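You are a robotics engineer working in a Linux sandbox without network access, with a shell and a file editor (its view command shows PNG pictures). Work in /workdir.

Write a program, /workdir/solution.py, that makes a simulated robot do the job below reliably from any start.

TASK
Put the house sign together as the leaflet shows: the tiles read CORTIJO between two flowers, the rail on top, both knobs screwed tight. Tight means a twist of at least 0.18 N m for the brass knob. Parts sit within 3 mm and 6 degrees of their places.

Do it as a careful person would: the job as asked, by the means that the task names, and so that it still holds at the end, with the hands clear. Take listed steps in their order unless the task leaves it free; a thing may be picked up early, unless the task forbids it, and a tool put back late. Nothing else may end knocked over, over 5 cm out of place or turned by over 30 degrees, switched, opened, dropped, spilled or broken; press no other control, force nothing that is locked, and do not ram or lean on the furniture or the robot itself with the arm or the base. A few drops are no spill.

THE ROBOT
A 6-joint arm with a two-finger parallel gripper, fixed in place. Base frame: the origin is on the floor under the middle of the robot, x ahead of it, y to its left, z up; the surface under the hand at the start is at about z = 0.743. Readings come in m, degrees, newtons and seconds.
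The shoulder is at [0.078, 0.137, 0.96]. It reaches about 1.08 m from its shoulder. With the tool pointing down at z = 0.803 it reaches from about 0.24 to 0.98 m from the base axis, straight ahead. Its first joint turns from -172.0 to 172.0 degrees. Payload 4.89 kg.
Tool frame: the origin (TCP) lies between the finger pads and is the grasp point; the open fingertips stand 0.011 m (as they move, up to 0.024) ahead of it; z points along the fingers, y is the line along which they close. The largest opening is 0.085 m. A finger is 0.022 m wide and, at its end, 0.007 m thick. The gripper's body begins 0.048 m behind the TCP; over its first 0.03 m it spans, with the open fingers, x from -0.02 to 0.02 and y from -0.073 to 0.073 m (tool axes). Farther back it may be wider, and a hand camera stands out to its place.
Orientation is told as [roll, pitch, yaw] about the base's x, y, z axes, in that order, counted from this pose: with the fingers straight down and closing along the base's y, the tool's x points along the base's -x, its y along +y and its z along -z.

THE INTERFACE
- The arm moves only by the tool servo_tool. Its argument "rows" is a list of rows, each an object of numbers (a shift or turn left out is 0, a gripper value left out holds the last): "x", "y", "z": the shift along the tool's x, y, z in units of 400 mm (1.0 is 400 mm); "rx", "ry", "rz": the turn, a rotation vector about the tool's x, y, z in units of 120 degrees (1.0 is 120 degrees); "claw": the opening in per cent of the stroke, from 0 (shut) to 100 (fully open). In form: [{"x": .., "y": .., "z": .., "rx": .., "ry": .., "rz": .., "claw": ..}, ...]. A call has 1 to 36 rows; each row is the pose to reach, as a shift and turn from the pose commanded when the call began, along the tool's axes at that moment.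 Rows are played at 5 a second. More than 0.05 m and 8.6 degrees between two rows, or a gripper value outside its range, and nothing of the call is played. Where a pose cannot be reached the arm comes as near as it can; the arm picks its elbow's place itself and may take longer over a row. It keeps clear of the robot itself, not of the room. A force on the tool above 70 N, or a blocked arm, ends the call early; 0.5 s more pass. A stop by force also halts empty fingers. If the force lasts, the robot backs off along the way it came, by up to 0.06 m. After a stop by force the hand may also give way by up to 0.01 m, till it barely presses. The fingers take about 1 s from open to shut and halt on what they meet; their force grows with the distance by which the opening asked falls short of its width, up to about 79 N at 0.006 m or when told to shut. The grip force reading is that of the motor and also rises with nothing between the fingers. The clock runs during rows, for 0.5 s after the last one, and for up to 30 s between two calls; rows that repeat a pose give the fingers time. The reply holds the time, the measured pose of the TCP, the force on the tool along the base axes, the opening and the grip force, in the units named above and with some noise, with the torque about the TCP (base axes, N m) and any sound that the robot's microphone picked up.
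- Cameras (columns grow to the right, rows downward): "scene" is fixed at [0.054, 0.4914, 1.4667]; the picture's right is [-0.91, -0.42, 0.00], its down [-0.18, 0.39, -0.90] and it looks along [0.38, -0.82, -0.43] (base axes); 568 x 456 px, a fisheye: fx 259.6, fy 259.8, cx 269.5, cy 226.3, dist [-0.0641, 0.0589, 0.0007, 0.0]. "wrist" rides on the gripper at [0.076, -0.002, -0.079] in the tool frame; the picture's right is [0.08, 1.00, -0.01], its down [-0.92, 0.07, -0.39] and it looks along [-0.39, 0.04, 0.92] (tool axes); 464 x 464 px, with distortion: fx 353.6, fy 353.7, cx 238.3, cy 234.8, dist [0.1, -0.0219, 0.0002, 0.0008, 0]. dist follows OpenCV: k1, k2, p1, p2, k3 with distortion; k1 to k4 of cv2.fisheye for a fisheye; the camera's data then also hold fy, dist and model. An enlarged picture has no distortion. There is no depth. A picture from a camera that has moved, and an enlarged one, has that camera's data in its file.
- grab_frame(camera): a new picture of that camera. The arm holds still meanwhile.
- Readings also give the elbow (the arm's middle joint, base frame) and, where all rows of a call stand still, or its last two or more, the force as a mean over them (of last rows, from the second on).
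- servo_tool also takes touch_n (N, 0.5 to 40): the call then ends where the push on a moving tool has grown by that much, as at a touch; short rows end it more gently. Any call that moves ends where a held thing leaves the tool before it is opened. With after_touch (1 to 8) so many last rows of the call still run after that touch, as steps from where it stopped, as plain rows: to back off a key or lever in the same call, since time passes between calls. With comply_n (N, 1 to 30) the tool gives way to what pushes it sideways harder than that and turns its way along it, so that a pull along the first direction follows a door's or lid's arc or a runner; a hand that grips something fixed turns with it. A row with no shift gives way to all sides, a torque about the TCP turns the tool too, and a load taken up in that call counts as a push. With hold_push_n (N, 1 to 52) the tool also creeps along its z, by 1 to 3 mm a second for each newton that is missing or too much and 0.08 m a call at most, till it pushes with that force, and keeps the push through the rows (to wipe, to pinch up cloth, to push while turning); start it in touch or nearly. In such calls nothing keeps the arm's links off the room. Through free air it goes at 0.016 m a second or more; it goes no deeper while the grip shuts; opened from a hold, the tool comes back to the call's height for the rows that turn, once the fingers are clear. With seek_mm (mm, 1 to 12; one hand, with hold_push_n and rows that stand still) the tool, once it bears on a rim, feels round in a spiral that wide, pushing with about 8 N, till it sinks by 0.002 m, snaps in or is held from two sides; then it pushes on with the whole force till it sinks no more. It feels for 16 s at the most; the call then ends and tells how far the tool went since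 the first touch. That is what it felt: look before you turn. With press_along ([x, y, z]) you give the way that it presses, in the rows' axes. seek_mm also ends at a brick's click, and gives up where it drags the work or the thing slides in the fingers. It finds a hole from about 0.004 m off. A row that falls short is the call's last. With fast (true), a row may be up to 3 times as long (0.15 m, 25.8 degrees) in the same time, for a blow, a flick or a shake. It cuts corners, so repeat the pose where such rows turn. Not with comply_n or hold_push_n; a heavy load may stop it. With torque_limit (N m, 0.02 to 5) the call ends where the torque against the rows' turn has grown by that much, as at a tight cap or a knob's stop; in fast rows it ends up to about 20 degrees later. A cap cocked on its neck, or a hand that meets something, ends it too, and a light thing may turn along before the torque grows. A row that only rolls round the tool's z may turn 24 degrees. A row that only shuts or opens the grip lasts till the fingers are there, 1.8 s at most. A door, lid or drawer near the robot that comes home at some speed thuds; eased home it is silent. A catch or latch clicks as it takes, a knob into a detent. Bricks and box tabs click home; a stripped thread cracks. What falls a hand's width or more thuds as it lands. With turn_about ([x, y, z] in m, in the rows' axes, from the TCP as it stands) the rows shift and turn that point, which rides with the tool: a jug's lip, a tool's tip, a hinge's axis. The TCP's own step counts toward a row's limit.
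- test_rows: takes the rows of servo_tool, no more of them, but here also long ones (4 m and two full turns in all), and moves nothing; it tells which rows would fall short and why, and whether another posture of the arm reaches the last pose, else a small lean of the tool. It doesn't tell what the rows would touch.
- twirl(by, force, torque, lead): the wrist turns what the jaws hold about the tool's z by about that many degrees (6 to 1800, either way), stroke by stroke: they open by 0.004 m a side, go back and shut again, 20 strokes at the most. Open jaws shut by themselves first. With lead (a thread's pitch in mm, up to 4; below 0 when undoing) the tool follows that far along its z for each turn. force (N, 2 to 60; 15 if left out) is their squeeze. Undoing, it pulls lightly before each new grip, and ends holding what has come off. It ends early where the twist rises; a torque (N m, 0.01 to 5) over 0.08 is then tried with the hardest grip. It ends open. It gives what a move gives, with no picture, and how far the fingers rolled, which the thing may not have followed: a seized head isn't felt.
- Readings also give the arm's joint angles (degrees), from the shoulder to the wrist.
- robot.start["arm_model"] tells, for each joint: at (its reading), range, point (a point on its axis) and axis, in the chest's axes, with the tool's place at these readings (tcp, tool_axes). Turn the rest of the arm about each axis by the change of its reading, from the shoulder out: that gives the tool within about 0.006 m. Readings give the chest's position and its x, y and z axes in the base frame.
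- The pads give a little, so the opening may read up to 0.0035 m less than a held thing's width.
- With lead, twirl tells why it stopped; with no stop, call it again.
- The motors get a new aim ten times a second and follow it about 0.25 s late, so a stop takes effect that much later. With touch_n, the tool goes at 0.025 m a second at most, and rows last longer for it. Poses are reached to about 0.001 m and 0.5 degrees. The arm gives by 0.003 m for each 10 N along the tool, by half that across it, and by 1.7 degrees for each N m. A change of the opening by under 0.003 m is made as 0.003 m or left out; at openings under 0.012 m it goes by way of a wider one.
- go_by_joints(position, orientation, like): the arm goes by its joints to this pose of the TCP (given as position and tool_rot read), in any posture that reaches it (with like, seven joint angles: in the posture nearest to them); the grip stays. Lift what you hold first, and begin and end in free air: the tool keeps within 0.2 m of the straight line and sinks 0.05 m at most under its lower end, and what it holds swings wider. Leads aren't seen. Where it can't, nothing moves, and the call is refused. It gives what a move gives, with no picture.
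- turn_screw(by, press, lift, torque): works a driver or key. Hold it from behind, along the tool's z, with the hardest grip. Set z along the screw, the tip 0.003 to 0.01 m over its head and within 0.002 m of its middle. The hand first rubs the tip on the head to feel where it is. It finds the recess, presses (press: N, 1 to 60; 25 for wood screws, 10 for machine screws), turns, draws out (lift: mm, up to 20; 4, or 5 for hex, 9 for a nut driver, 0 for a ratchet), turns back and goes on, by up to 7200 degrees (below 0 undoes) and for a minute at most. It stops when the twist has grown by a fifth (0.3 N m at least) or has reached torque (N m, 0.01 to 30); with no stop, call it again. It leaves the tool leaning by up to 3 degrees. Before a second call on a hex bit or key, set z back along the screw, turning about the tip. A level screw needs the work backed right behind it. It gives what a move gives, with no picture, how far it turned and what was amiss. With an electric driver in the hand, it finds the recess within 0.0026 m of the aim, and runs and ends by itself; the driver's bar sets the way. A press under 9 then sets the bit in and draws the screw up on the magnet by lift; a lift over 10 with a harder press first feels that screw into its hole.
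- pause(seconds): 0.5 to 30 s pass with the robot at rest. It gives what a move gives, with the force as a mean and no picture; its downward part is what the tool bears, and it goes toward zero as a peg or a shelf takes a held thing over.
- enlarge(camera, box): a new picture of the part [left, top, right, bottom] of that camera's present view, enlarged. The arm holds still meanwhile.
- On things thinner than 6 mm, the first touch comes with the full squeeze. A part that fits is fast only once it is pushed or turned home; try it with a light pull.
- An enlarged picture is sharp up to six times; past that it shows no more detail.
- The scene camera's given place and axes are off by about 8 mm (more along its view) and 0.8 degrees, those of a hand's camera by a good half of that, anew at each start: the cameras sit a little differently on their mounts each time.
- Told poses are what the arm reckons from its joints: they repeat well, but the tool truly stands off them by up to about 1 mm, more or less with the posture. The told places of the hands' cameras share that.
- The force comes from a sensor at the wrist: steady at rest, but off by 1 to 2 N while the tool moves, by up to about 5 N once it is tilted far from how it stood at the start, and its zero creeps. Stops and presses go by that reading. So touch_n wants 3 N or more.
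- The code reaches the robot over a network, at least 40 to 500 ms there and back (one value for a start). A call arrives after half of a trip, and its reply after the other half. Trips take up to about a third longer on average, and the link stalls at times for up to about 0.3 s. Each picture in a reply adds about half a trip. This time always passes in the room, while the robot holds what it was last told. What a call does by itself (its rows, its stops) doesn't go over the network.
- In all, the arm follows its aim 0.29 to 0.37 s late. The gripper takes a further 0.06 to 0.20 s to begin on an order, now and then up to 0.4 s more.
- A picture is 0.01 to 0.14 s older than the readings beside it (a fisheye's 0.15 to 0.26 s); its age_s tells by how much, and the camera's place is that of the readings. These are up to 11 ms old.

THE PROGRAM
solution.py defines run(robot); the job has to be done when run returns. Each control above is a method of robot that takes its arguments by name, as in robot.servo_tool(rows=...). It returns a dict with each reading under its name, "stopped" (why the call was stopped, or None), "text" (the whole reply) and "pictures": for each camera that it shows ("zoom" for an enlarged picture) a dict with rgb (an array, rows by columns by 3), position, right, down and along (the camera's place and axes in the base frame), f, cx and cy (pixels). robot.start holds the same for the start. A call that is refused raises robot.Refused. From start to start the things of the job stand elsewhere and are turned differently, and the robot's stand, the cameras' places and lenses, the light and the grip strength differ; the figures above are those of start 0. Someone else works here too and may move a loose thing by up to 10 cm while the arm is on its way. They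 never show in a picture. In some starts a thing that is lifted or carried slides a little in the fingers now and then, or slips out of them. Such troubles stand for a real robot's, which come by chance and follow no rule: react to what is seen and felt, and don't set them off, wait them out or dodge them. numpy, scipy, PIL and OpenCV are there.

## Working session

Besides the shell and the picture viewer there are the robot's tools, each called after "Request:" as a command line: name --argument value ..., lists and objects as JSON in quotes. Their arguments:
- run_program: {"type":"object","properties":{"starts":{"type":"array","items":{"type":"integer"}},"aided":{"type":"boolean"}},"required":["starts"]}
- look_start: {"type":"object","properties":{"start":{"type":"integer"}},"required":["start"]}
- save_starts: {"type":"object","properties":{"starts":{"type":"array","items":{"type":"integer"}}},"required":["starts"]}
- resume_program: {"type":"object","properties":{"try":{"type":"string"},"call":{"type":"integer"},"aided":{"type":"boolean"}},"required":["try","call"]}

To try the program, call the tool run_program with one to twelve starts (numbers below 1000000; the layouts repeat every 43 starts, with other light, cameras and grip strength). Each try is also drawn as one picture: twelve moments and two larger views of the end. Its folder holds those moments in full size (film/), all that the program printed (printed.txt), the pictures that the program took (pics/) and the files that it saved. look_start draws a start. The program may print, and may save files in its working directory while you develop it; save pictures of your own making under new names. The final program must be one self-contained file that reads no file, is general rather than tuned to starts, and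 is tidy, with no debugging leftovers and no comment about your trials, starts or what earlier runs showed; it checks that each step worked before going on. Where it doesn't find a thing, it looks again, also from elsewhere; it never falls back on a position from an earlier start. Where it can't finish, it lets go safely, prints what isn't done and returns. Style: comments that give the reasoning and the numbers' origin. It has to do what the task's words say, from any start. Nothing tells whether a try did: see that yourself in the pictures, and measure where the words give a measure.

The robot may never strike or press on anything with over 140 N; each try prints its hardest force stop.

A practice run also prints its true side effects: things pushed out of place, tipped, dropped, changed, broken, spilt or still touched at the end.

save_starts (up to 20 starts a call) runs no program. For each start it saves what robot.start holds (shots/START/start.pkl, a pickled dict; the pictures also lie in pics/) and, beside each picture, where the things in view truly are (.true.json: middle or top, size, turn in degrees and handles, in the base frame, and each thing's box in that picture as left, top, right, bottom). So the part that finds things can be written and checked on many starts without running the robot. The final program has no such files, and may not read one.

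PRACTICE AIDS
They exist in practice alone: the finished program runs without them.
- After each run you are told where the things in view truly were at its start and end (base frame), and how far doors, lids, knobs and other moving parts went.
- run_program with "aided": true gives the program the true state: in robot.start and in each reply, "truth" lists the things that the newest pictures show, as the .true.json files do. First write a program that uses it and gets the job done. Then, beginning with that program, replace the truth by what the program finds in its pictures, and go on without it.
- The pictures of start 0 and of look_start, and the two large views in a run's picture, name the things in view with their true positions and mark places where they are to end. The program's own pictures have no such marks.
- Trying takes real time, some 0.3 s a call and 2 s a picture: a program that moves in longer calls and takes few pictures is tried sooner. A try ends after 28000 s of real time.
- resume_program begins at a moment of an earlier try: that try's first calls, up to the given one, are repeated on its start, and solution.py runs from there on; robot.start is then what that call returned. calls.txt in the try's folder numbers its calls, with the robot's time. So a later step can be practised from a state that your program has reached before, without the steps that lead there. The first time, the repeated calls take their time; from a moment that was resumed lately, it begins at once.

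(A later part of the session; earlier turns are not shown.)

```bash
cd /workdir && cat src/20_view.py src/30_fit.py src/35_calib.py
```

```text
# ---------------------------------------------------------------- pictures

def blur(image, sigma):
    return cv2.GaussianBlur(image, (0, 0), sigma)


def sample(image, pixels):
    """The image's values at an array of (column, row) places."""
    flat = np.asarray(pixels, np.float32).reshape(-1, 2)
    padded = np.concatenate([flat, np.zeros((1000 - len(flat) % 1000, 2), np.float32)]).reshape(-1, 1000, 2)
    values = cv2.remap(image, padded, None, cv2.INTER_LINEAR, borderMode=cv2.BORDER_REPLICATE)
    return values.reshape((-1,) + image.shape[2:])[:len(flat)].reshape(pixels.shape[:-1] + image.shape[2:])


def behind(eye, points, boxes):
    """Which points are hidden from the eye by boxes, each a pair of its low and high corner."""
    way = points - eye
    way = np.where(abs(way) < 1e-9, 1e-9, way)
    hidden = np.zeros(points.shape[:-1], bool)
    for low, high in boxes:
        a, b = (low - eye) / way, (high - eye) / way
        enter, leave = np.minimum(a, b).max(-1), np.maximum(a, b).min(-1)
        hidden |= (enter < leave) & (enter < 1) & (leave > 0)
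    return hidden


def box(x, y, z):
    """A box from three ranges in mm; a single number means plus and minus that much."""
    return np.array([sorted(span) if np.ndim(span) else (-span, span) for span in (x, y, z)], float).T * MM


def corners(solid):
    return np.array(list(product(*solid.T)))


def finger_boxes(opening):
    """In tool axes: each pad, its back, which thickens in steps, and the links, which spread
    out towards the gripper's body. The steps were felt out on an edge."""
    half, tip = opening / 2 / MM, tip_reach(opening) / MM
    steps = [(11.5, 0, 7.5, -0.5, 38), (11.5, 4, 12, 5, 10), (12, 4, 14.5, 9, 40), (20, 3, 34, 36, 62)]
    return [box(width, (side * (half + inner), side * (half + outer)), (tip - back, tip - front))
            for width, inner, outer, front, back in steps for side in (-1, 1)]


class Grid:
    """A level raster: columns run along x, rows along y."""

    def __init__(self, centre, half, cell):
        self.cell, self.count = cell, int(2 * half / cell) + 1
        self.origin = np.asarray(centre[:2], float) - cell * (self.count // 2)

    def place(self, column, row, z):
        column, row, z = np.broadcast_arrays(column, row, z)
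        return np.stack([self.origin[0] + column * self.cell, self.origin[1] + row * self.cell, z], -1)

    def places(self, z):
        return self.place(*np.meshgrid(np.arange(self.count), np.arange(self.count)), z)

    def cells(self, points):
        return (np.asarray(points)[..., :2] - self.origin) / self.cell


class View:
    """An undistorted picture of the wrist camera. lens.mount corrects the camera's told pose."""

    def __init__(self, picture, lens, tool, opening):
        self.picture, self.lens, self.tool, self.opening = picture, lens, tool, opening
        self.rgb, self.smoothed = picture["rgb"].astype(np.float32), {}
        self.size = self.rgb.shape[1::-1]
        self.f, self.centre = picture["f"], np.array([picture["cx"], picture["cy"]])
        self.told = told_pose(picture)
        self.clear = np.ones(self.rgb.shape[:2], np.uint8)  # 0 where the fingers are in the way
        for solid in finger_boxes(opening):
            self.cover(tool.out(corners(solid + np.array([[-lens.doubt], [lens.doubt]]))))

    @property
    def pose(self):
        return self.told * self.lens.mount

    def repainted(self, rgb):
        """The same view with other pixels, and with the fingers not masked."""
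        view = View({**self.picture, "rgb": rgb}, self.lens, self.tool, self.opening)
        view.clear[:] = 1
        return view

    def smooth(self, sigma):
        sigma = max(0.7, round(0.6 * sigma))
        if sigma not in self.smoothed:
            self.smoothed[sigma] = blur(self.rgb, sigma)
        return self.smoothed[sigma]

    def cover(self, points):
        outline = cv2.convexHull(np.clip(self.project(points), -2e4, 2e4).astype(np.int32))
        cv2.fillConvexPoly(self.clear, outline, 0)

    def project(self, points):
        local = self.pose.into(points)
        return self.f * local[..., :2] / np.maximum(local[..., 2:], 0.01) + self.centre

    def rays(self, pixels):
        flat = (np.asarray(pixels, float) - self.centre) / self.f
        return np.concatenate([flat, np.ones_like(flat[..., :1])], -1) @ self.pose.R.T

    def on_level(self, pixels, z):
        rays, eye = self.rays(pixels), self.pose.p
        return eye + rays * (z - eye[2]) / rays[..., 2:]

    def shows(self, pixels, margin=3):
        inside = ((pixels > margin) & (pixels < np.array(self.size) - 1 - margin)).all(-1)
        return inside & (sample(self.clear, pixels) > 0)

    def flatten(self, image, grid, z):
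        """The image as it would lie on the grid at height z, and where it is valid."""
        pose = self.pose
        lens = np.array([[self.f, 0, self.centre[0]], [0, self.f, self.centre[1]], [0, 0, 1]])
        warp = lens @ pose.R.T @ np.column_stack([grid.cell * X, grid.cell * Y, grid.place(0, 0, z) - pose.p])
        shape = (grid.count, grid.count)
        flat = cv2.warpPerspective(image, warp, shape, flags=cv2.INTER_LINEAR | cv2.WARP_INVERSE_MAP,
                                   borderMode=cv2.BORDER_REPLICATE)
        clear = cv2.erode(self.clear, np.ones((5, 5)), borderValue=0)
        valid = cv2.warpPerspective(clear, warp, shape, flags=cv2.INTER_NEAREST | cv2.WARP_INVERSE_MAP)
        index = np.arange(grid.count)
        return flat, (valid > 0) & (warp[2, 0] * index + warp[2, 1] * index[:, None] + warp[2, 2] > 0)


def told_pose(picture):
    axes = np.column_stack([picture["right"], picture["down"], picture["along"]])
    return Pose(picture["position"], Rotation.from_matrix(axes).as_matrix())


class Lens:
    """The wrist camera."""

    def __init__(self, arm):
        self.arm = arm
        picture = arm.robot.grab_frame(camera="wrist")["pictures"]["wrist"]
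        self.f, self.centre = picture["f"], np.array([picture["cx"], picture["cy"]])
        self.size = np.array(picture["rgb"].shape[1::-1])
        self.bracket = arm.pose.inverse() * told_pose(picture)
        self.mount = Pose()
        self.doubt = 7 * MM  # how far off the fingers may appear; the told place is about 5 mm out

    def at(self, tool):
        return tool * self.bracket * self.mount

    def pixels(self, tool, points):
        local = self.at(tool).into(points)
        return self.f * local[..., :2] / np.maximum(local[..., 2:], 0.01) + self.centre

    def look(self, points=None, margin=8 * MM):
        """A picture enlarged to the points with a margin round them, or the whole view."""
        low, high = np.zeros(2), self.size
        if points is not None:
            points = np.reshape(points, (-1, 3))
            pixels = np.clip(self.pixels(self.arm.pose, points), 0, self.size)
            distance = norm(points.mean(0) - self.at(self.arm.pose).p)
            half = np.ptp(pixels, axis=0).max() / 2 + self.f * margin / distance
            half = np.clip(half, self.size.min() / 12, self.size.min() / 2)  # sharp up to six times
            middle = np.clip((pixels.min(0) + pixels.max(0)) / 2, half, self.size - half)
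            low, high = middle - half, middle + half
        reply = self.arm.robot.enlarge(camera="wrist", box=[int(round(v)) for v in (*low, *high)])
        return View(reply["pictures"]["zoom"], self, self.arm.pose, self.arm.opening)

    def aimed(self, point, axes, distance, row=-0.15):
        """The tool pose with these axes that has the point a little above the picture's middle."""
        return Pose(point - axes @ self.at(Pose()).out(distance * unit(np.array([0, row, 1.0]))), axes)


# ---------------------------------------------------------------- fitting shapes to edges

def strokes(lines, spacing):
    """Points along straight lines, clear of their ends, and the lines' directions there."""
    points, tangents = [], []
    for a, b in lines:
        count = max(2, int(norm(b - a) / spacing))
        points.append(a + np.outer((np.arange(count) + 0.75) / (count + 0.5), b - a))
        tangents.append(np.tile(unit(b - a), (count, 1)))
    return np.concatenate(points), np.concatenate(tangents)


def box_lines(solid, foot=True):
    ends = corners(solid)
    return [(ends[i], ends[i | bit]) for i in range(8) for bit in (1, 2, 4)
            if not i & bit and (foot or (i | bit) & 1)]


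def ring(centre, radius, count):
    angle = np.arange(count) * 2 * np.pi / count
    spokes = np.column_stack([np.cos(angle), np.sin(angle), np.zeros(count)])
    return centre + radius * spokes, np.cross(Z, spokes)


def joined(*parts):
    return tuple(np.concatenate(column) for column in zip(*parts))


class Shape:
    """Boxes that fill and hide space, and edges that show, at nominal size."""

    enough = 0.68  # in its true place a shape matches over 0.8 of its edges, elsewhere seldom 0.65

    def __init__(self, boxes, edges):
        self.boxes = np.array(boxes)
        self.points, self.tangents = edges

    def edges(self, eye):
        core = self.boxes + np.array([[0.3 * MM], [-0.3 * MM]])
        shown = ~behind(eye, self.points, core)
        return self.points[shown], self.tangents[shown]


class Thing:
    def __init__(self, shape, pose, scale, name=None):
        self.shape, self.pose, self.scale, self.name = shape, pose, scale, name
        self.match = 0.0  # the share of its edges that the last fit found
        self.evidence = 0.0  # how many more points on them that is than chance would give

    def moved(self, pose):
        return Thing(self.shape, pose, self.scale, self.name)

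    def out(self, points):
        return self.pose.out(self.scale * np.asarray(points))

    def into(self, points):
        return self.pose.into(points) / self.scale

    @property
    def middle(self):
        return self.out(self.shape.boxes[0].mean(0))

    @property
    def stands(self):
        return self.pose.R[2, 2] > np.cos(np.radians(4))

    def resting(self, axes, spot):
        """The pose with these axes that has its middle over the spot, and its lowest corner at that height."""
        turned = self.moved(Pose(R=axes))
        return Pose(spot - np.append(turned.middle[:2], turned.corners()[:, 2].min()), axes)

    def seen(self, allowance=0.0):
        """Whether the last fit found it. Where it was expected, a little less evidence will do."""
        return self.match > self.shape.enough - allowance

    def corners(self):
        return self.out(np.concatenate([corners(solid) for solid in self.shape.boxes]))

    def hides(self, eye, points):
        return behind(self.into(eye), self.into(points), self.shape.boxes + np.array([[-0.5 * MM], [0.5 * MM]]))

    def distance(self, points):
        local = self.into(points)[..., None, :]
        outside = np.maximum(self.shape.boxes[:, 0] - local, local - self.shape.boxes[:, 1])
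        return self.scale * (norm(np.maximum(outside, 0)) + np.minimum(outside.max(-1), 0)).min(-1)


class Probes:
    """Short scans across each edge of a thing that the views should show. Each gives, over
    the offset from the expected place, how strong an edge the picture has there (0 to 1)."""
    STEPS = np.linspace(-1, 1, 41)

    def __init__(self, thing, views, reach, others=()):
        parts = [self.scan(thing, view, reach, others) for view in views]
        parts = [part for part in parts if part]
        self.count = sum(len(part[0]) for part in parts)
        if parts:
            self.points, self.normals, self.reach, self.pixel, self.strength = joined(*parts)

    def scan(self, thing, view, reach, others):
        eye = view.pose.p
        points, tangents = thing.shape.edges(thing.into(eye))
        points, tangents = thing.out(points), tangents @ thing.pose.R.T
        normals = np.cross(unit(points - eye), tangents)
        keep = (norm(normals) > 0.15) & view.shows(view.project(points), 5)
        for other in others:
            keep[keep] = ~other.hides(eye, points[keep])
        if not keep.any():
            return None
        points, tangents, normals = points[keep], tangents[keep], unit(normals[keep])
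        pixel = norm(points - eye) / view.f
        reach = np.maximum(reach, 3 * pixel)
        across = points[:, None] + (reach[:, None] * self.STEPS)[..., None] * normals[:, None]
        colours = sum(sample(view.smooth(np.median(reach / pixel) / 20),
                             view.project(across + (along * pixel[:, None] * tangents)[:, None]))
                      for along in (-2, -0.7, 0.7, 2)) / 4
        # The change of colour over about a pixel, against the brightness there; 4 % counts as half an edge.
        change = norm(np.gradient(colours, axis=1)) * np.maximum(20 * pixel / reach, 1)[:, None]
        change = ndimage.gaussian_filter1d(change, 1.0, axis=1, mode="nearest")
        change /= norm(colours).mean(1, keepdims=True) + 40
        return points, normals, reach, pixel, change / (change + 0.04)

    def at(self, offsets):
        index = np.clip(np.rint(20 + 20 * offsets / self.reach).astype(int), 0, 40)
        return self.strength[np.arange(self.count), index]

    def peaks(self, expected, spread):
        """For each scan the best edge near the expected offset: its offset and strength."""
        s = self.strength
        left, middle, right = s[:, :-2], s[:, 1:-1], s[:, 2:]
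        fine = np.clip((right - left) / np.maximum(2 * (2 * middle - left - right), 1e-9), -0.5, 0.5)
        offsets = (self.STEPS[1:-1] + fine / 20) * self.reach[:, None]
        height = middle * ((middle >= left) & (middle > right))
        best = np.argmax(height / (1 + ((offsets - expected[:, None]) / spread[:, None]) ** 2), axis=1)
        rows = np.arange(self.count)
        return offsets[rows, best], height[rows, best]

    def tolerance(self):
        return np.hypot(0.4 * MM, 0.7 * self.pixel)  # bevels and the arm's error, and the picture's blur

    def match(self):
        if self.count < 6:
            return 0.0
        offsets, height = self.peaks(np.zeros(self.count), self.tolerance())
        return np.mean(np.minimum(height / 0.4, 1) * np.exp(-0.5 * (offsets / self.tolerance()) ** 2))


# How freely a fit may change a thing: shifts along (mm) and turns about (degrees) the given axes, scale.
ON_TABLE = (10, 10, 0, 0, 0, 10, 0)
AT_ANY_HEIGHT = (10, 10, 3, 0, 0, 10, 0)
ANYHOW = (8, 8, 8, 15, 15, 10, 0)


def fit(thing, views, reaches, freedom=ON_TABLE, others=(), axes=np.eye(3)):
    """Moves the thing so that its edges meet those in the views, looking less far (mm) in each round."""
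    units = np.array([MM] * 3 + [np.radians(1)] * 3 + [1])
    free = np.flatnonzero(freedom)
    slack = (np.array(freedom) * units)[free]
    others = [other for other in others if other is not thing]
    total = np.zeros(len(free))
    for reach in reaches:
        probes = Probes(thing, views, reach * MM, others)
        if probes.count < 6:
            break
        levers = probes.points - thing.pose.p
        effect = np.column_stack([probes.normals @ axes, np.cross(levers, probes.normals) @ axes,
                                  (levers * probes.normals).sum(1)])[:, free]
        # Begin at the best of many moves within reach, lest the nearest wrong edge capture the fit.
        span = np.minimum(slack, 0.8 * reach * MM / (abs(effect).max(0) + 1e-9))
        trials = np.random.default_rng(0).uniform(-1, 1, (600, len(free))) * span
        trials *= np.linspace(0, 1, len(trials))[:, None] ** 0.3
        move = trials[np.argmax(probes.at(trials @ effect.T) @ (1 / probes.tolerance()))]
        for widen in (0.25, 0.15, 0.1, 0.05):
            spread = probes.tolerance() + widen * reach * MM
            offsets, height = probes.peaks(effect @ move, 1.5 * spread)
            weight = height ** 2 / (spread ** 2 + (offsets - effect @ move) ** 2)
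            move = np.linalg.solve((effect.T * weight) @ effect + np.diag(slack ** -2.0),
                                   (effect.T * weight) @ offsets - total / slack ** 2)
        total += move
        change = np.zeros(7)
        change[free] = move
        thing.pose = thing.pose.turned(axes @ np.degrees(change[3:6])).shifted(axes @ change[:3])
        thing.scale *= 1 + change[6]
    probes = Probes(thing, views, 1.5 * MM, others)
    thing.match = probes.match()
    thing.evidence = probes.count * max(0.0, thing.match - 0.75 * thing.shape.enough)
    return thing


def grain(view, grid, z):
    """The fine pattern of the surface at height z, free of exposure and shading."""
    flat, valid = view.flatten(np.log(view.rgb.sum(2) + 30), grid, z)
    return blur(flat, 1.0) - blur(flat, 4.0), valid


def match_patch(first, second, column, row, half, search):
    """Where a patch of the first image lies in the second, and how firmly in each direction."""
    def cut(image, r):
        return image[row - r:row + r + 1, column - r:column + r + 1]

    scores = cv2.matchTemplate(cut(second, half + search), cut(first, half), cv2.TM_CCOEFF_NORMED)
    _, best, _, (u, v) = cv2.minMaxLoc(scores[1:-1, 1:-1])
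    k = scores[v:v + 3, u:u + 3].astype(float)
    twist = (k[0, 2] + k[2, 0] - k[0, 0] - k[2, 2]) / 4
    bend, axes = np.linalg.eigh([[2 * best - k[1, 0] - k[1, 2], twist], [twist, 2 * best - k[0, 1] - k[2, 1]]])
    if best < 0.7 or bend[1] < 0.05:
        return None
    slope = np.array([k[1, 2] - k[1, 0], k[2, 1] - k[0, 1]]) / 2
    fine = axes @ np.clip(slope @ axes / np.maximum(bend, 0.01), -1, 1)
    firmness = np.sqrt(np.clip(bend - 0.02, 0, 0.2) / 0.2)  # a grain line holds only across itself
    return np.array([column + u, row + v]) + 1 - search + fine, firmness[:, None] * axes.T


def match_grain(views, grid, z, half, search):
    """Patches of the table, 24 mm apart, each followed from one view that shows it to the next."""
    layers = [grain(view, grid, z) for view in views]
    images = [np.clip(image, -0.04, 0.04) for image, _ in layers]  # so that things don't outweigh the grain
    reach, matches = half + 3, []
    for row in range(60, grid.count - 60, 24):
        for column in range(60, grid.count - 60, 24):
            showing = [i for i, (_, valid) in enumerate(layers)
                       if valid[row - reach:row + reach + 1:reach, column - reach:column + reach + 1:reach].all()]
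            for i, j in zip(showing, showing[1:] + showing[:1]):
                found = i != j and match_patch(images[i], images[j], column, row, half, search)
                if found:
                    matches.append((i, j, views[i].pose.into(grid.place(column, row, z)),
                                    views[j].pose.into(grid.place(*found[0], z)), found[1]))
    if len(matches) < 50:
        raise Trouble("the views of the table have too little in common to check the camera")
    return [np.array(part) for part in zip(*matches)]


def seen_tcp(views):
    """Where the open fingers put the TCP, in the camera's axes. In the mean of many views they
    alone stay sharp. A finger is 22 mm wide and 6.5 mm thick, 1.5 mm of that being its pad."""
    mean = views[0].repainted(np.mean([view.rgb for view in views], axis=0))
    half, tip = mean.opening / 2 / MM, tip_reach(STROKE) / MM
    lines = [((-11, 0, -20), (-11, 0, 8)), ((11, 1.5, -20), (11, 1.5, 9)), ((11, 6.5, -20), (11, 6.5, 9)),
             ((-8, 0, tip), (8, 0, tip)), ((11, 1.5, tip), (11, 6.5, tip))]
    lines = (np.array(lines) + half * Y) * MM
    shape = Shape([box(1, 1, 1)], strokes([*lines, *(lines * [1, -1, 1])], 1.5 * MM))
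    fingers = max((fit(Thing(shape, mean.tool * Pose((x * MM, 0, z * MM)), 1.0), [mean], (9, 5, 3, 1.5, 1),
                       (8, 8, 8, 0, 0, 0, 0)) for x in (-6, 0, 6) for z in (-6, 0, 6)), key=lambda t: t.match)
    if fingers.match < 0.6:
        raise Trouble("the fingers can't be made out in the wrist camera")
    return mean.pose.into(fingers.pose.p)


def calibrate(lens, views, centre, table):
    """Finds the camera's error on its mount and the table's height: the fingers must appear where
    they are, and the wood grain of all views must coincide. Returns that height."""
    grid = Grid(centre, 0.5, 1 * MM)
    eyes, axes = np.array([v.told.p for v in views]), np.array([v.told.R for v in views])

    def mount(x):
        return Pose(x[:3] * MM, turn(x[3:6] / 10))  # in mm and tenths of a degree, both off by about 5

    def landing(x, which, directions):
        eye = eyes[which] + axes[which] @ mount(x).p
        ray = np.einsum("nij,nj->ni", axes[which], directions @ mount(x).R.T)
        return (eye + ray * (table + x[6] * MM - eye[:, 2:]) / ray[:, 2:])[:, :2]

    def misfit(x, tolerance, tcp, first, second, from_first, from_second, firmness):
        gap = np.einsum("nij,nj->ni", firmness, landing(x, first, from_first) - landing(x, second, from_second))
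        gap = np.sign(gap) * tolerance * np.sqrt(np.log1p((gap / MM / tolerance) ** 2))  # spares wrong matches
        return np.concatenate([gap.ravel(), 50 * (lens.bracket * mount(x)).out(tcp) / MM, x[:6] / 10])

    x = np.zeros(7)
    x[:3] = (lens.bracket.into(np.zeros(3)) - seen_tcp(views)) / MM
    # The first search covers 1 cm of table height and a degree of the mount, seen from opposite sides.
    for half, search, tolerances in ((26, 24, (5, 1.5)), (18, 6, (0.7,)), (14, 3, (0.5,))):
        lens.mount = mount(x)
        data = [seen_tcp(views), *match_grain(views, grid, table + x[6] * MM, half, search)]
        for tolerance in tolerances:
            x = least_squares(misfit, x, args=(tolerance, *data), max_nfev=25, ftol=1e-5).x
    lens.mount, lens.doubt = mount(x), 1 * MM
    return table + x[6] * MM
```

```bash
cd /workdir && cat src/40_parts.py src/50_find.py src/55_read.py src/60_bench.py
```

```text
# ---------------------------------------------------------------- the parts
# Sizes in mm, measured in enlarged pictures of a kit whose tiles are 60 mm tall. A kit's parts share
# one scale, which is found from its frame. x runs the way that the sign reads, -y is its front.

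TILE_WIDTH, TILE_THICK, TILE_HEIGHT = 30.2, 7.2, 59.8
PITCH = 33.5  # from pocket to pocket
POCKET_FLOOR, LIP_TOP, WALL_TOP = 12.0, 23.0, 36.4
STUD, POST_TOP, STUD_TOP, STUD_RADIUS = 160.7, 72.1, 89.5, 3.0  # STUD: from the frame's middle
RAIL_HALF, RAIL_WIDTH, RAIL_THICK, RAIL_LIP = 171.5, 17.8, 5.5, 7.5
KNOB_WIDTH = 24.8
KNOB_PROFILE = [(0, 9), (4, 9), (7, 12.4), (16, 12.4), (21.6, 9), (24, 4), (28, 5), (33, 1)]  # height, radius


def tile_shape():
    """Its origin is the middle of its foot."""
    body = box(TILE_WIDTH / 2, TILE_THICK / 2, (0, TILE_HEIGHT))
    shown = box(TILE_WIDTH / 2, TILE_THICK / 2, (20, TILE_HEIGHT))  # a holder or a pocket hides the rest
    lines = box_lines(shown, foot=False)
    top, sides = [[line for line in lines if (line[0][2] == line[1][2]) == level] for level in (True, False)]
    return Shape([body], joined(strokes(top, 2.4 * MM), strokes(sides, 6 * MM)))


def frame_shape():
    """Its origin is the middle of its underside."""
    plate = box(177.5, 35, (0, 6))
    posts = [box((end * STUD - 7.8, end * STUD + 7.8), 7.8, (6, POST_TOP)) for end in (-1, 1)]
    rings = [box((end * 168, end * 192.5), 2.5, (30, 70)) for end in (-1, 1)]
    studs = [box((end * STUD - 3, end * STUD + 3), 3, (POST_TOP, STUD_TOP)) for end in (-1, 1)]
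    walls = [box(150.5, (-7, -4), (6, LIP_TOP)), box(150.5, (4, 7), (6, WALL_TOP))]
    sides, ends = [[line for line in box_lines(plate, foot=False) if line[0][k] != line[1][k]] for k in (0, 1)]
    return Shape([plate, *posts, *rings, *studs, *walls],
                 joined(strokes(sides, 9 * MM), strokes(ends, 4 * MM),
                        *[strokes(box_lines(post, foot=False), 4 * MM) for post in posts]))


def rail_shape():
    """Its origin is the middle of the face that rests on the posts; the lips hang below that."""
    bar = box(RAIL_HALF, RAIL_WIDTH / 2, (0, RAIL_THICK))
    lips = [box(150.5, (side * 5.5, side * 7.6), (-RAIL_LIP, 1)) for side in (-1, 1)]
    profile = np.array([(150.5, 4.2, 0), (150.5, 4.2, -3), (150.5, 7.5, -RAIL_LIP), (150.5, 7.5, 0)]) * MM
    lip_lines = [*zip(profile, profile * (-1, 1, 1)), *zip(profile, profile[1:])]
    lip_lines += [(a * (-1, 1, 1), b * (-1, 1, 1)) for a, b in lip_lines[len(profile):]]
    lines = box_lines(bar) + [*np.array(lip_lines), *np.array(lip_lines) * (1, -1, 1)]
    holes = [ring(np.array([end * STUD, 0, z]) * MM, 3.9 * MM, 12) for end in (-1, 1) for z in (0, RAIL_THICK)]
    return Shape([bar, *lips],
                 joined(*[strokes([(a, b)], 6 * MM if norm(b - a) > 0.1 else 2.5 * MM) for a, b in lines], *holes))


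class KnobShape(Shape):
    """A turned part. Its origin is the middle of its foot, where the thread opens."""

    enough = 0.54  # brass mirrors the wood round it, so it may match only 0.6; bare wood gives up to 0.5

    def __init__(self, profile=KNOB_PROFILE):
        self.heights, self.radii = np.array(profile).T * MM
        creases = profile[:4] + profile[5:] + [(0, 4.2)]  # the dome is smooth; the thread's mouth is countersunk
        super().__init__([box(10, 10, (0, 24)), box(12.4, 5, (7, 16)), box(5, 12.4, (7, 16)), box(4, 4, (24, 33))],
                         joined(*[ring(z * MM * Z, r * MM, int(8 + 2 * r)) for z, r in creases]))

    def edges(self, eye):
        lines = []
        for z0, z1, r0, r1 in zip(self.heights, self.heights[1:], self.radii, self.radii[1:]):
            # A cone's outline runs where its surface normal is square to the line of sight.
            cosine = (r0 + (r1 - r0) * (eye[2] - z0) / (z1 - z0)) / (norm(eye[:2]) + 1e-9)
            for side in (-1, 1) if abs(cosine) < 1 else ():
                spoke = towards(heading(eye) + side * np.degrees(np.arccos(cosine)))
                lines.append((r0 * spoke + z0 * Z, r1 * spoke + z1 * Z))
        points, tangents = joined((self.points, self.tangents), *[strokes([line], 2.2 * MM) for line in lines])
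        way = points[:, None] + unit(eye - points)[:, None] * np.geomspace(0.7 * MM, 30 * MM, 14)[:, None]
        inside = norm(way[..., :2]) < np.interp(way[..., 2], self.heights, self.radii, 0, 0) - 0.15 * MM
        return points[~inside.any(1)], tangents[~inside.any(1)]


TILE, FRAME, RAIL, KNOB = tile_shape(), frame_shape(), rail_shape(), KnobShape()
WHOLE_TILE = Shape(TILE.boxes, joined(*[strokes([(a, b)], norm(b - a) / 6.5) for a, b in box_lines(TILE.boxes[0])]))
HOLDER = Shape([box(24, 13, (0, 16)), box(24, 28, (0, 5.5))], ((), ()))  # the piece of a holder round one tile
BUMP = Shape([box(8, 3, (-10, 0))], ((), ()))  # something unseen that a fingertip has met
ON_SIDE = turn(90 * Y)  # the axes of a part that lies with its top end towards x
# ---------------------------------------------------------------- finding the parts

def mosaic(views, grid, z, feature):
    """The mean over the views of a feature of the picture as it would lie at height z.
    Only what is at that height falls on the same cells in all of them."""
    total, count = 0, np.float32(0.01)
    for view in views:
        flat, valid = view.flatten(view.rgb, grid, z)
        total, count = total + feature(flat, view) * valid[..., None], count + valid[..., None]
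    return total / count, count


def warmth(rgb):
    return (rgb[..., 0] - rgb[..., 2]) / (rgb[..., 0] + rgb[..., 2] + 20)


def iron_and_wood(flat, view):
    """Wood of any stain is warm in colour; iron has less than half as much red."""
    pixels = view.rgb[::4, ::4]
    red = np.median(np.append(pixels[warmth(pixels) > 0.15, 0], 128))
    iron = np.clip((0.7 - flat[..., 0] / red) / 0.2, 0, 1)
    return np.dstack([iron, np.clip(warmth(flat) / 0.06 - 1, 0, 1) * (1 - iron)]).astype(np.float32)


def edge_field(flat, view):
    """Edges as vectors at twice the angle of their normals, so that dark to light and light to dark agree."""
    flat = blur(flat, 0.7)
    gx, gy = cv2.Scharr(flat, -1, 1, 0, scale=1 / 32), cv2.Scharr(flat, -1, 0, 1, scale=1 / 32)
    add = np.ones((1, 3))
    cosine, sine = cv2.transform(gx * gx - gy * gy, add), cv2.transform(2 * gx * gy, add)
    square = cv2.magnitude(cosine, sine) + 1e-6
    change = np.sqrt(square) / (blur(cv2.transform(flat, add), 2) / np.sqrt(3) + 40)
    return np.dstack([cosine, sine]) * (change / (change + 0.03) / square)[..., None].astype(np.float32)


def patch_mean(image, size, offset=(0, 0)):
    """For each cell the mean over a rectangle of this size that lies this far from it (in cells)."""
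    mean = cv2.blur(image, tuple(2 * int(v / 2) + 1 for v in size))
    return cv2.warpAffine(mean, np.array([[1.0, 0, -offset[0]], [0, 1, -offset[1]]]), image.shape[::-1])


def summits(score, count):
    rows, columns = np.nonzero((score == cv2.dilate(score, np.ones((9, 9)))) & (score > 0.3 * score.max()))
    order = np.argsort(-score[rows, columns])[:count]
    return zip(columns[order], rows[order])


def best_places(image, grid, z, yaws, rate, count, apart):
    """Rates the image turned to each yaw. Gives the best ratings and poses, none close to a better one."""
    found, middle = [], (grid.count // 2,) * 2
    for yaw in yaws:
        warp = cv2.getRotationMatrix2D(middle, yaw, 1)
        score = rate(cv2.warpAffine(image, warp, image.shape[:2]), yaw)
        found += [(score[row, column], upright(grid.place(*cv2.invertAffineTransform(warp) @ (column, row, 1), z), yaw))
                  for column, row in summits(score, count)]
    best = []
    for score, pose in sorted(found, key=lambda item: -item[0]):
        if len(best) < count and all(norm(pose.p - other.p) > apart for _, other in best):
            best.append((score, pose))
    return best


def dark_bars(views, grid, z, length, width, gap):
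    """Bars of iron with wood on all sides, a gap away."""
    length, width, gap = np.array([length, width, gap]) / grid.cell

    def rate(image, yaw):
        iron, wood = cv2.split(image)
        sides = [patch_mean(wood, (length, 5), (0, k * (width / 2 + gap))) for k in (-1, 1)]
        ends = [patch_mean(iron, (7, width), (k * (length / 2 + gap), 0)) for k in (-1, 1)]
        return patch_mean(iron, (length, width)) ** 2 * np.sqrt(abs(np.minimum(*sides))) * (1 - 0.15 * sum(ends))

    return best_places(mosaic(views, grid, z, iron_and_wood)[0], grid, z, range(0, 180, 2), rate, 3, 0.03)


def shared_edges(views, grid, z):
    """Thin edges at height z. Few views prove less than many; wood grain runs on evenly and cancels."""
    field, count = mosaic(views, grid, z, edge_field)
    return (field - blur(field, 3)) * count / (count + 1.5)


def rectangles(views, grid, z, length, width, count):
    length, width = length / grid.cell, width / grid.cell

    def rate(field, yaw):
        across = field @ towards(2 * yaw)[:2].astype(np.float32)
        sides = [-patch_mean(across, (length - 3, 1), (0, k * width / 2)) for k in (-1, 1)]
        ends = [patch_mean(across, (1, width - 2), (k * length / 2, 0)) for k in (-1, 1)]
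        return sum(sides) + np.minimum(*sides) + 0.5 * sum(ends)

    return best_places(shared_edges(views, grid, z), grid, z, range(0, 180, 5), rate, count, 9 * MM)


def circles(views, grid, z, radius, count):
    x, y = np.meshgrid(*[np.arange(-15, 16)] * 2)
    rim = np.exp(-0.5 * ((np.hypot(x, y) - radius / grid.cell) / 1.2) ** 2 + 2j * np.arctan2(y, x))
    rim /= abs(rim).sum()

    def rate(field, yaw):
        return cv2.filter2D(field[..., 0], -1, rim.real) + cv2.filter2D(field[..., 1], -1, rim.imag)

    field, seen = mosaic(views, grid, z, edge_field)
    return best_places(field * seen / (seen + 1.5), grid, z, [0], rate, count, 18 * MM)


# ---------------------------------------------------------------- reading the tiles

FLOWER, BLANK = "flower", "blank"
SIGN = [FLOWER, *"CORTIJO", FLOWER]

# The glaze as brush strokes, traced from enlarged pictures: the width, then x and z along it (mm).
LEFT_BOW = (3.8, -4.5, 36, -6.7, 33, -7.3, 29.5, -6.7, 26, -4.5, 23)
RIGHT_BOW = (3.8, 4.5, 36, 6.7, 33, 7.3, 29.5, 6.7, 26, 4.5, 23)
STEM, FOOT_SERIF = (4.2, 0, 36.8, 0, 22.2), (1.1, -4.3, 20.9, 4.3, 20.9)
BRUSH_STROKES = {
    "C": [LEFT_BOW, (1.6, 7.3, 34, 7.3, 37.3, 2, 38.2, -4, 37), (1.6, 7.5, 25, 7.5, 21.8, 2, 20.7, -4, 22)],
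    "O": [LEFT_BOW, RIGHT_BOW, (1.4, -4, 37.2, 0, 38.2, 4, 37.2), (1.4, -4, 21.8, 0, 20.7, 4, 21.8)],
    "R": [(4.2, -5, 36.8, -5, 22.2), (3.8, 3, 36.3, 4.7, 33.5, 2, 29, 6, 22.3), (1.2, -9, 38, 2, 38),
          (1.4, -4, 28.9, 2, 28.9), (1.1, -9, 20.9, -1, 20.9), (1.1, 5, 20.9, 9.3, 20.9)],
    "T": [STEM, FOOT_SERIF, (1.5, -8.2, 34.3, -8, 38, 8, 38, 8.2, 34.3)],
    "I": [STEM, FOOT_SERIF, (1.1, -4.2, 38.1, 4.2, 38.1)],
    "J": [(4.2, 1.7, 36.8, 1.7, 25, 0.3, 23), (1.6, 0, 21, -5, 21.3, -5.2, 24.2), (1.1, -2.5, 38.1, 5.6, 38.1)],
    FLOWER: [(19.6, 0, 37.3, 0, 37.3), (2.6, 0, 28, 0, 10), (4.5, -9, 21.5, -3, 16, 3, 16, 9, 21.5)],
}
FACE = np.stack(np.meshgrid(np.arange(-12, 12.1, 0.5), -TILE_THICK / 2, np.arange(18, 48.1, 0.5)), -1)[0] * MM


def paint(brush_strokes):
    """The glaze at the points of FACE, and 1 mm to the sides and 2 mm up and down for a slight misfit."""
    canvas = np.ones((265, 345), np.float32)  # in tenths of a mm, rows along x
    for width, *path in brush_strokes:
        points = np.rint((np.reshape(path, (-1, 2)) - (-13.2, 15.8))[:, ::-1] * 10).astype(np.int32)
        cv2.polylines(canvas, [points], False, 0, int(10 * width))
    return blur(canvas, 7)[2::5, 2::5].copy()


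GLAZES = {name: paint(brush_strokes) for name, brush_strokes in BRUSH_STROKES.items()}


def in_sight(eye, points, things):
    shown = np.ones(points.shape[:-1], bool)
    for thing in things:
        shown &= ~thing.hides(eye, points)
    return shown


def glaze_ratings(rgb, shown):
    """Blue and red glaze both lack green. Shadows are divided out for the letters, whose strokes
    are under 7 mm wide; the flower is broader than that and shows in the plain picture."""
    green = blur(rgb[..., 1], 0.8) + 1
    even = green / blur(cv2.morphologyEx(green, cv2.MORPH_CLOSE, np.ones((15, 15))), 2)
    return {name: max(np.nan_to_num(cv2.matchTemplate(glaze, image, cv2.TM_CCOEFF_NORMED, mask=shown), posinf=0).max()
                      for image in (green, even)) for name, glaze in GLAZES.items()}


def read_face(tile, views, neighbours):
    """What the best view shows on the tile's face: a name, BLANK, or None if it can't be told."""
    best, ratings, points = 500, {}, tile.out(FACE)  # fewer than 500 pixels blur the serifs away
    for view in views:
        pixels = view.project(points)
        area = abs(np.linalg.det([pixels[-1, 0] - pixels[0, 0], pixels[0, -1] - pixels[0, 0]]))
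        if area > best and tile.into(view.pose.p)[1] < 0:
            shown = (view.shows(pixels) & in_sight(view.pose.p, points, neighbours)).astype(np.uint8)
            if shown.mean() > 0.6 and area * shown.mean() ** 3 > best:
                best, ratings = area * shown.mean() ** 3, glaze_ratings(sample(view.rgb, pixels), shown)
    if not ratings:
        return None
    # The right glaze rates over 0.87, and the next best lacks at least 2.9 times as much.
    second, first = sorted(ratings, key=ratings.get)[-2:]
    if ratings[first] > 0.8 and 1 - ratings[second] > 1.8 * (1 - ratings[first]):
        return first
    return BLANK if ratings[first] < 0.65 else None


def wall_evidence(frame, view):
    """Above 0 if the frame's tall wall is at its back, as supposed. Seen from 18 to 38 degrees to
    one side, the wall's top makes an edge, and its mirror image lies against plain iron."""
    eye = frame.into(view.pose.p) - WALL_TOP * MM * Z
    along, across = np.meshgrid(np.arange(-130, 131, 4), np.linspace(-2.5, 2.5, 11), indexing="ij")
    pixels = np.array([view.project(frame.out(np.dstack([along, y + across, WALL_TOP + 0 * along]) * MM))
                       for y in (6.4, -6.4)])
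    shown = view.shows(pixels).all((0, 2))
    if shown.sum() < 15 or not 18 < abs(heading(eye[:0:-1])) < 38:
        return 0.0
    back, front = np.log(sample(view.rgb, pixels[:, shown]).sum(-1).mean(1) + 30).std(1)
    return np.log((back + 0.01) / (front + 0.01))



# ---------------------------------------------------------------- getting about above the table

@lru_cache(maxsize=None)
def finger_points(opening_mm):
    """Points on the fingers' surfaces, closer together than a tile is thick."""
    points = []
    for solid in finger_boxes(opening_mm * MM):
        lines = [np.linspace(low, high, int((high - low) / (6.5 * MM)) + 2) for low, high in solid.T]
        lattice = np.stack(np.meshgrid(*lines), -1).reshape(-1, 3)
        points.append(lattice[((lattice == solid[0]) | (lattice == solid[1])).any(1)])
    return np.concatenate(points)


def pad_axes(across):
    """For fingers that close along this line: a level way between them, that line, and the steepest way between them."""
    up = unit(Z - across[2] * across)
    return np.column_stack([np.cross(across, up), across, up])


def way_up(tool, lift):
    """The stations that take open fingers off a thing: along their pads, then straight up."""
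    clear = tool.shifted(25 * MM * pad_axes(tool.R[:, 1])[:, 2])
    return clear, clear.at_height(tool.p[2] + lift)


class Area:
    """A convex area, seen from above, that grows as places are added."""

    def __init__(self):
        self.outline = np.zeros((0, 2))

    def add(self, points):
        points = np.concatenate([self.outline, np.reshape(points, (-1, 3))[:, :2]])
        self.outline = cv2.convexHull(points.astype(np.float32))[:, 0].astype(float)

    def beyond(self, points):
        """How far the points lie outside; below 0 inside."""
        outward = unit(np.roll(self.outline, -1, axis=0) - self.outline)[:, ::-1] * (1, -1)
        outward = np.concatenate([outward, unit(outward + np.roll(outward, 1, axis=0))])  # blunts the corners
        return (np.asarray(points)[..., :2] @ outward.T - (self.outline @ outward.T).max(0)).max(-1)


class Bench:
    """What is known of the table and the things on it, and how the hand gets about above them."""

    def __init__(self, arm, lens):
        self.arm, self.lens = arm, lens
        self.table = 0.743  # as told, to about 1 cm; the first survey measures it
        self.frame, self.loose = None, []
        self.clutter = []  # holders and the like, whose places are only inferred
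        self.fitted = {}  # the parts in the frame, with their poses in its coordinates
        self.held = None  # the part in the hand, with its pose in the tool's coordinates
        self.top = Area()  # where parts have stood, so that there is table top
        self.room = Area()  # that, and all between it and the robot

    def assembly(self, frame):
        return [frame] + [part.moved(frame.pose * part.pose) for part in self.fitted.values()]

    def parts(self):
        return (self.assembly(self.frame) if self.frame else []) + self.loose

    def things(self, but=None):
        return [thing for thing in self.parts() + self.clutter if thing is not but]

    def in_hand(self):
        return [self.held.moved(self.arm.pose * self.held.pose)] if self.held else []

    def strike(self, thing):
        self.frame = None if thing is self.frame else self.frame
        self.loose = [other for other in self.loose if other is not thing]

    def note_place(self, thing):
        self.top.add(thing.corners())
        self.room.add(thing.corners())

    def bulk(self, tool):
        """Balls round the gripper's body, the camera and the wrist joints: their centres and radii."""
        forearm, first, _ = self.arm.posture(tool)
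        palm = [(0, y * MM, -68 * MM) for y in (-45, -22, 0, 22, 45)]
        shank = [(0, 0, z * MM) for z in (-100, -140, -190)]
        joints = [self.arm.wrist(tool), forearm + self.arm.side * towards(first + 90), forearm]
        return (np.array([*tool.out(palm + shank), self.lens.at(tool).out(-12 * MM * Z), *joints]),
                np.repeat([20, 42, 30, 60], [5, 3, 1, 3]) * MM)

    def outermost(self, tool):
        """Points that stick out below and to the sides: of the fingers, the camera and what is held."""
        fingers = corners(box(12, 50, (0, 24)))
        camera = self.lens.at(Pose()).out(corners(box(22, 22, (-30, 5))))
        return tool.out(np.concatenate([fingers, camera] + ([self.held.corners()] if self.held else [])))

    def has_room(self, tool):
        """Walls and the leaflet's easel may stand just outside the parts. The wrist, with the forearm
        beside it, keeps over them; the hand may stand out further the higher it is, as the easel leans back."""
        centres, radii = self.bulk(tool)
        hand = self.room.beyond(centres) + radii - 0.45 * (centres[:, 2] - self.table)
        return self.room.beyond(self.arm.wrist(tool)) < 0.04 and hand[:-3].max() < 0.05

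    def crowding(self, tool, grasp, thing):
        """A cost for how near the hand comes to other things on its way down to the pose; inf if it can't get there."""
        clear, above = way_up(tool, grasp.lift)
        if (norm(swing(-Z, tool.R[:, 2])) > 65 or not self.arm.reaches(tool, above, tool.shifted(grasp.lift * Z))
                or not self.has_room(tool)):
            return np.inf
        fingers = tool.out(np.concatenate([finger_points(round(gap / MM)) for gap in (grasp.width, grasp.opening)]))
        points, radii = joined(self.bulk(tool), (fingers, np.zeros(len(fingers))))
        if (points[:, 2] - radii).min() < self.table + 1 * MM or self.lens.at(tool).p[2] < self.table + 45 * MM:
            return np.inf
        # Nothing here overhangs but the frame's rings, so the end of the way and one place above it will do.
        points, radii = joined((points, radii), (points + clear.p - tool.p, radii))
        cost = 0.0
        for other in self.things(but=thing):
            near = slice(None) if other.distance(tool.p) < 0.09 else radii > 0
            gap = (other.distance(points[near]) - radii[near]).min()
            if gap < 0.5 * MM and other not in self.clutter:
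                return np.inf
            cost += 6 * np.exp(-gap / (2 * MM)) + np.exp(-gap / (15 * MM))
        return cost

    def free_height(self):
        """3 cm above everything known, and above a frame not yet found."""
        return 0.03 + max([self.table + 0.095] + [thing.corners()[:, 2].max() for thing in self.things()])

    def raised(self, tool):
        return self.arm.drawn_in(tool.shifted(max(0, self.free_height() - self.outermost(tool)[:, 2].min()) * Z))

    def go(self, *stations, **options):
        if not self.arm.move(*stations, **options):
            raise Trouble(f"a move ended early: {self.arm.reply['stopped'] or 'out of reach'}")

    def travel(self, goal, opening=None):
        """Up, across above everything, and down. For a wide turn the hand first comes in, away from the easel."""
        stations = [self.raised(self.arm.pose), self.raised(goal)]
        if abs(self.arm.posture(goal)[2] - self.arm.roll) > 20:
            sweep = max(norm((self.outermost(pose) - self.arm.wrist(pose))[:, :2]).max() for pose in stations)
            stations[1:1] = [self.arm.drawn_in(pose, 0.87 - sweep) for pose in stations]
        stations.append(goal)
        stations = [b for a, b in zip([self.arm.pose] + stations, stations)
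                    if b is goal or norm(b.p - a.p) > 3 * MM or a.angle_to(b) > 1]
        self.go(*stations, step=0.03 if self.held else FREE_STEP, opening=opening, rest=1)

    def free_places(self, thing):
        """Level poses on the table with much room round them, at an easy distance, the best first."""
        long = thing.shape is RAIL
        spots = Grid(self.top.outline.mean(0), 0.5, 0.02).places(self.table).reshape(-1, 3)
        places = [upright(spot, yaw) for spot in spots[self.top.beyond(spots) < 0]
                  for yaw in range(0, 180, 15 if long else 180)]
        line = np.outer(np.linspace(-RAIL_HALF, RAIL_HALF, 15) * MM if long else [0], X)
        points = np.array([place.out(line) for place in places])
        room = np.min([other.distance(points).min(1) for other in self.things(but=thing)], axis=0)
        outside = self.room.beyond(points).max(1)
        rating = np.minimum(room, 0.1) - 0.15 * abs(self.arm.radius(points.mean(1)) - 0.62) - 0.1 * outside
        best = []
        for i in np.argsort(-rating):
            if (room[i] > (0.025 if long else 0.055) and outside[i] < 0 and len(best) < (24 if long else 6)
                    and all(norm(points[i] - points[j]).max() > 0.05 for j in best)):
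                best.append(i)
        return [places[i] for i in best]
```

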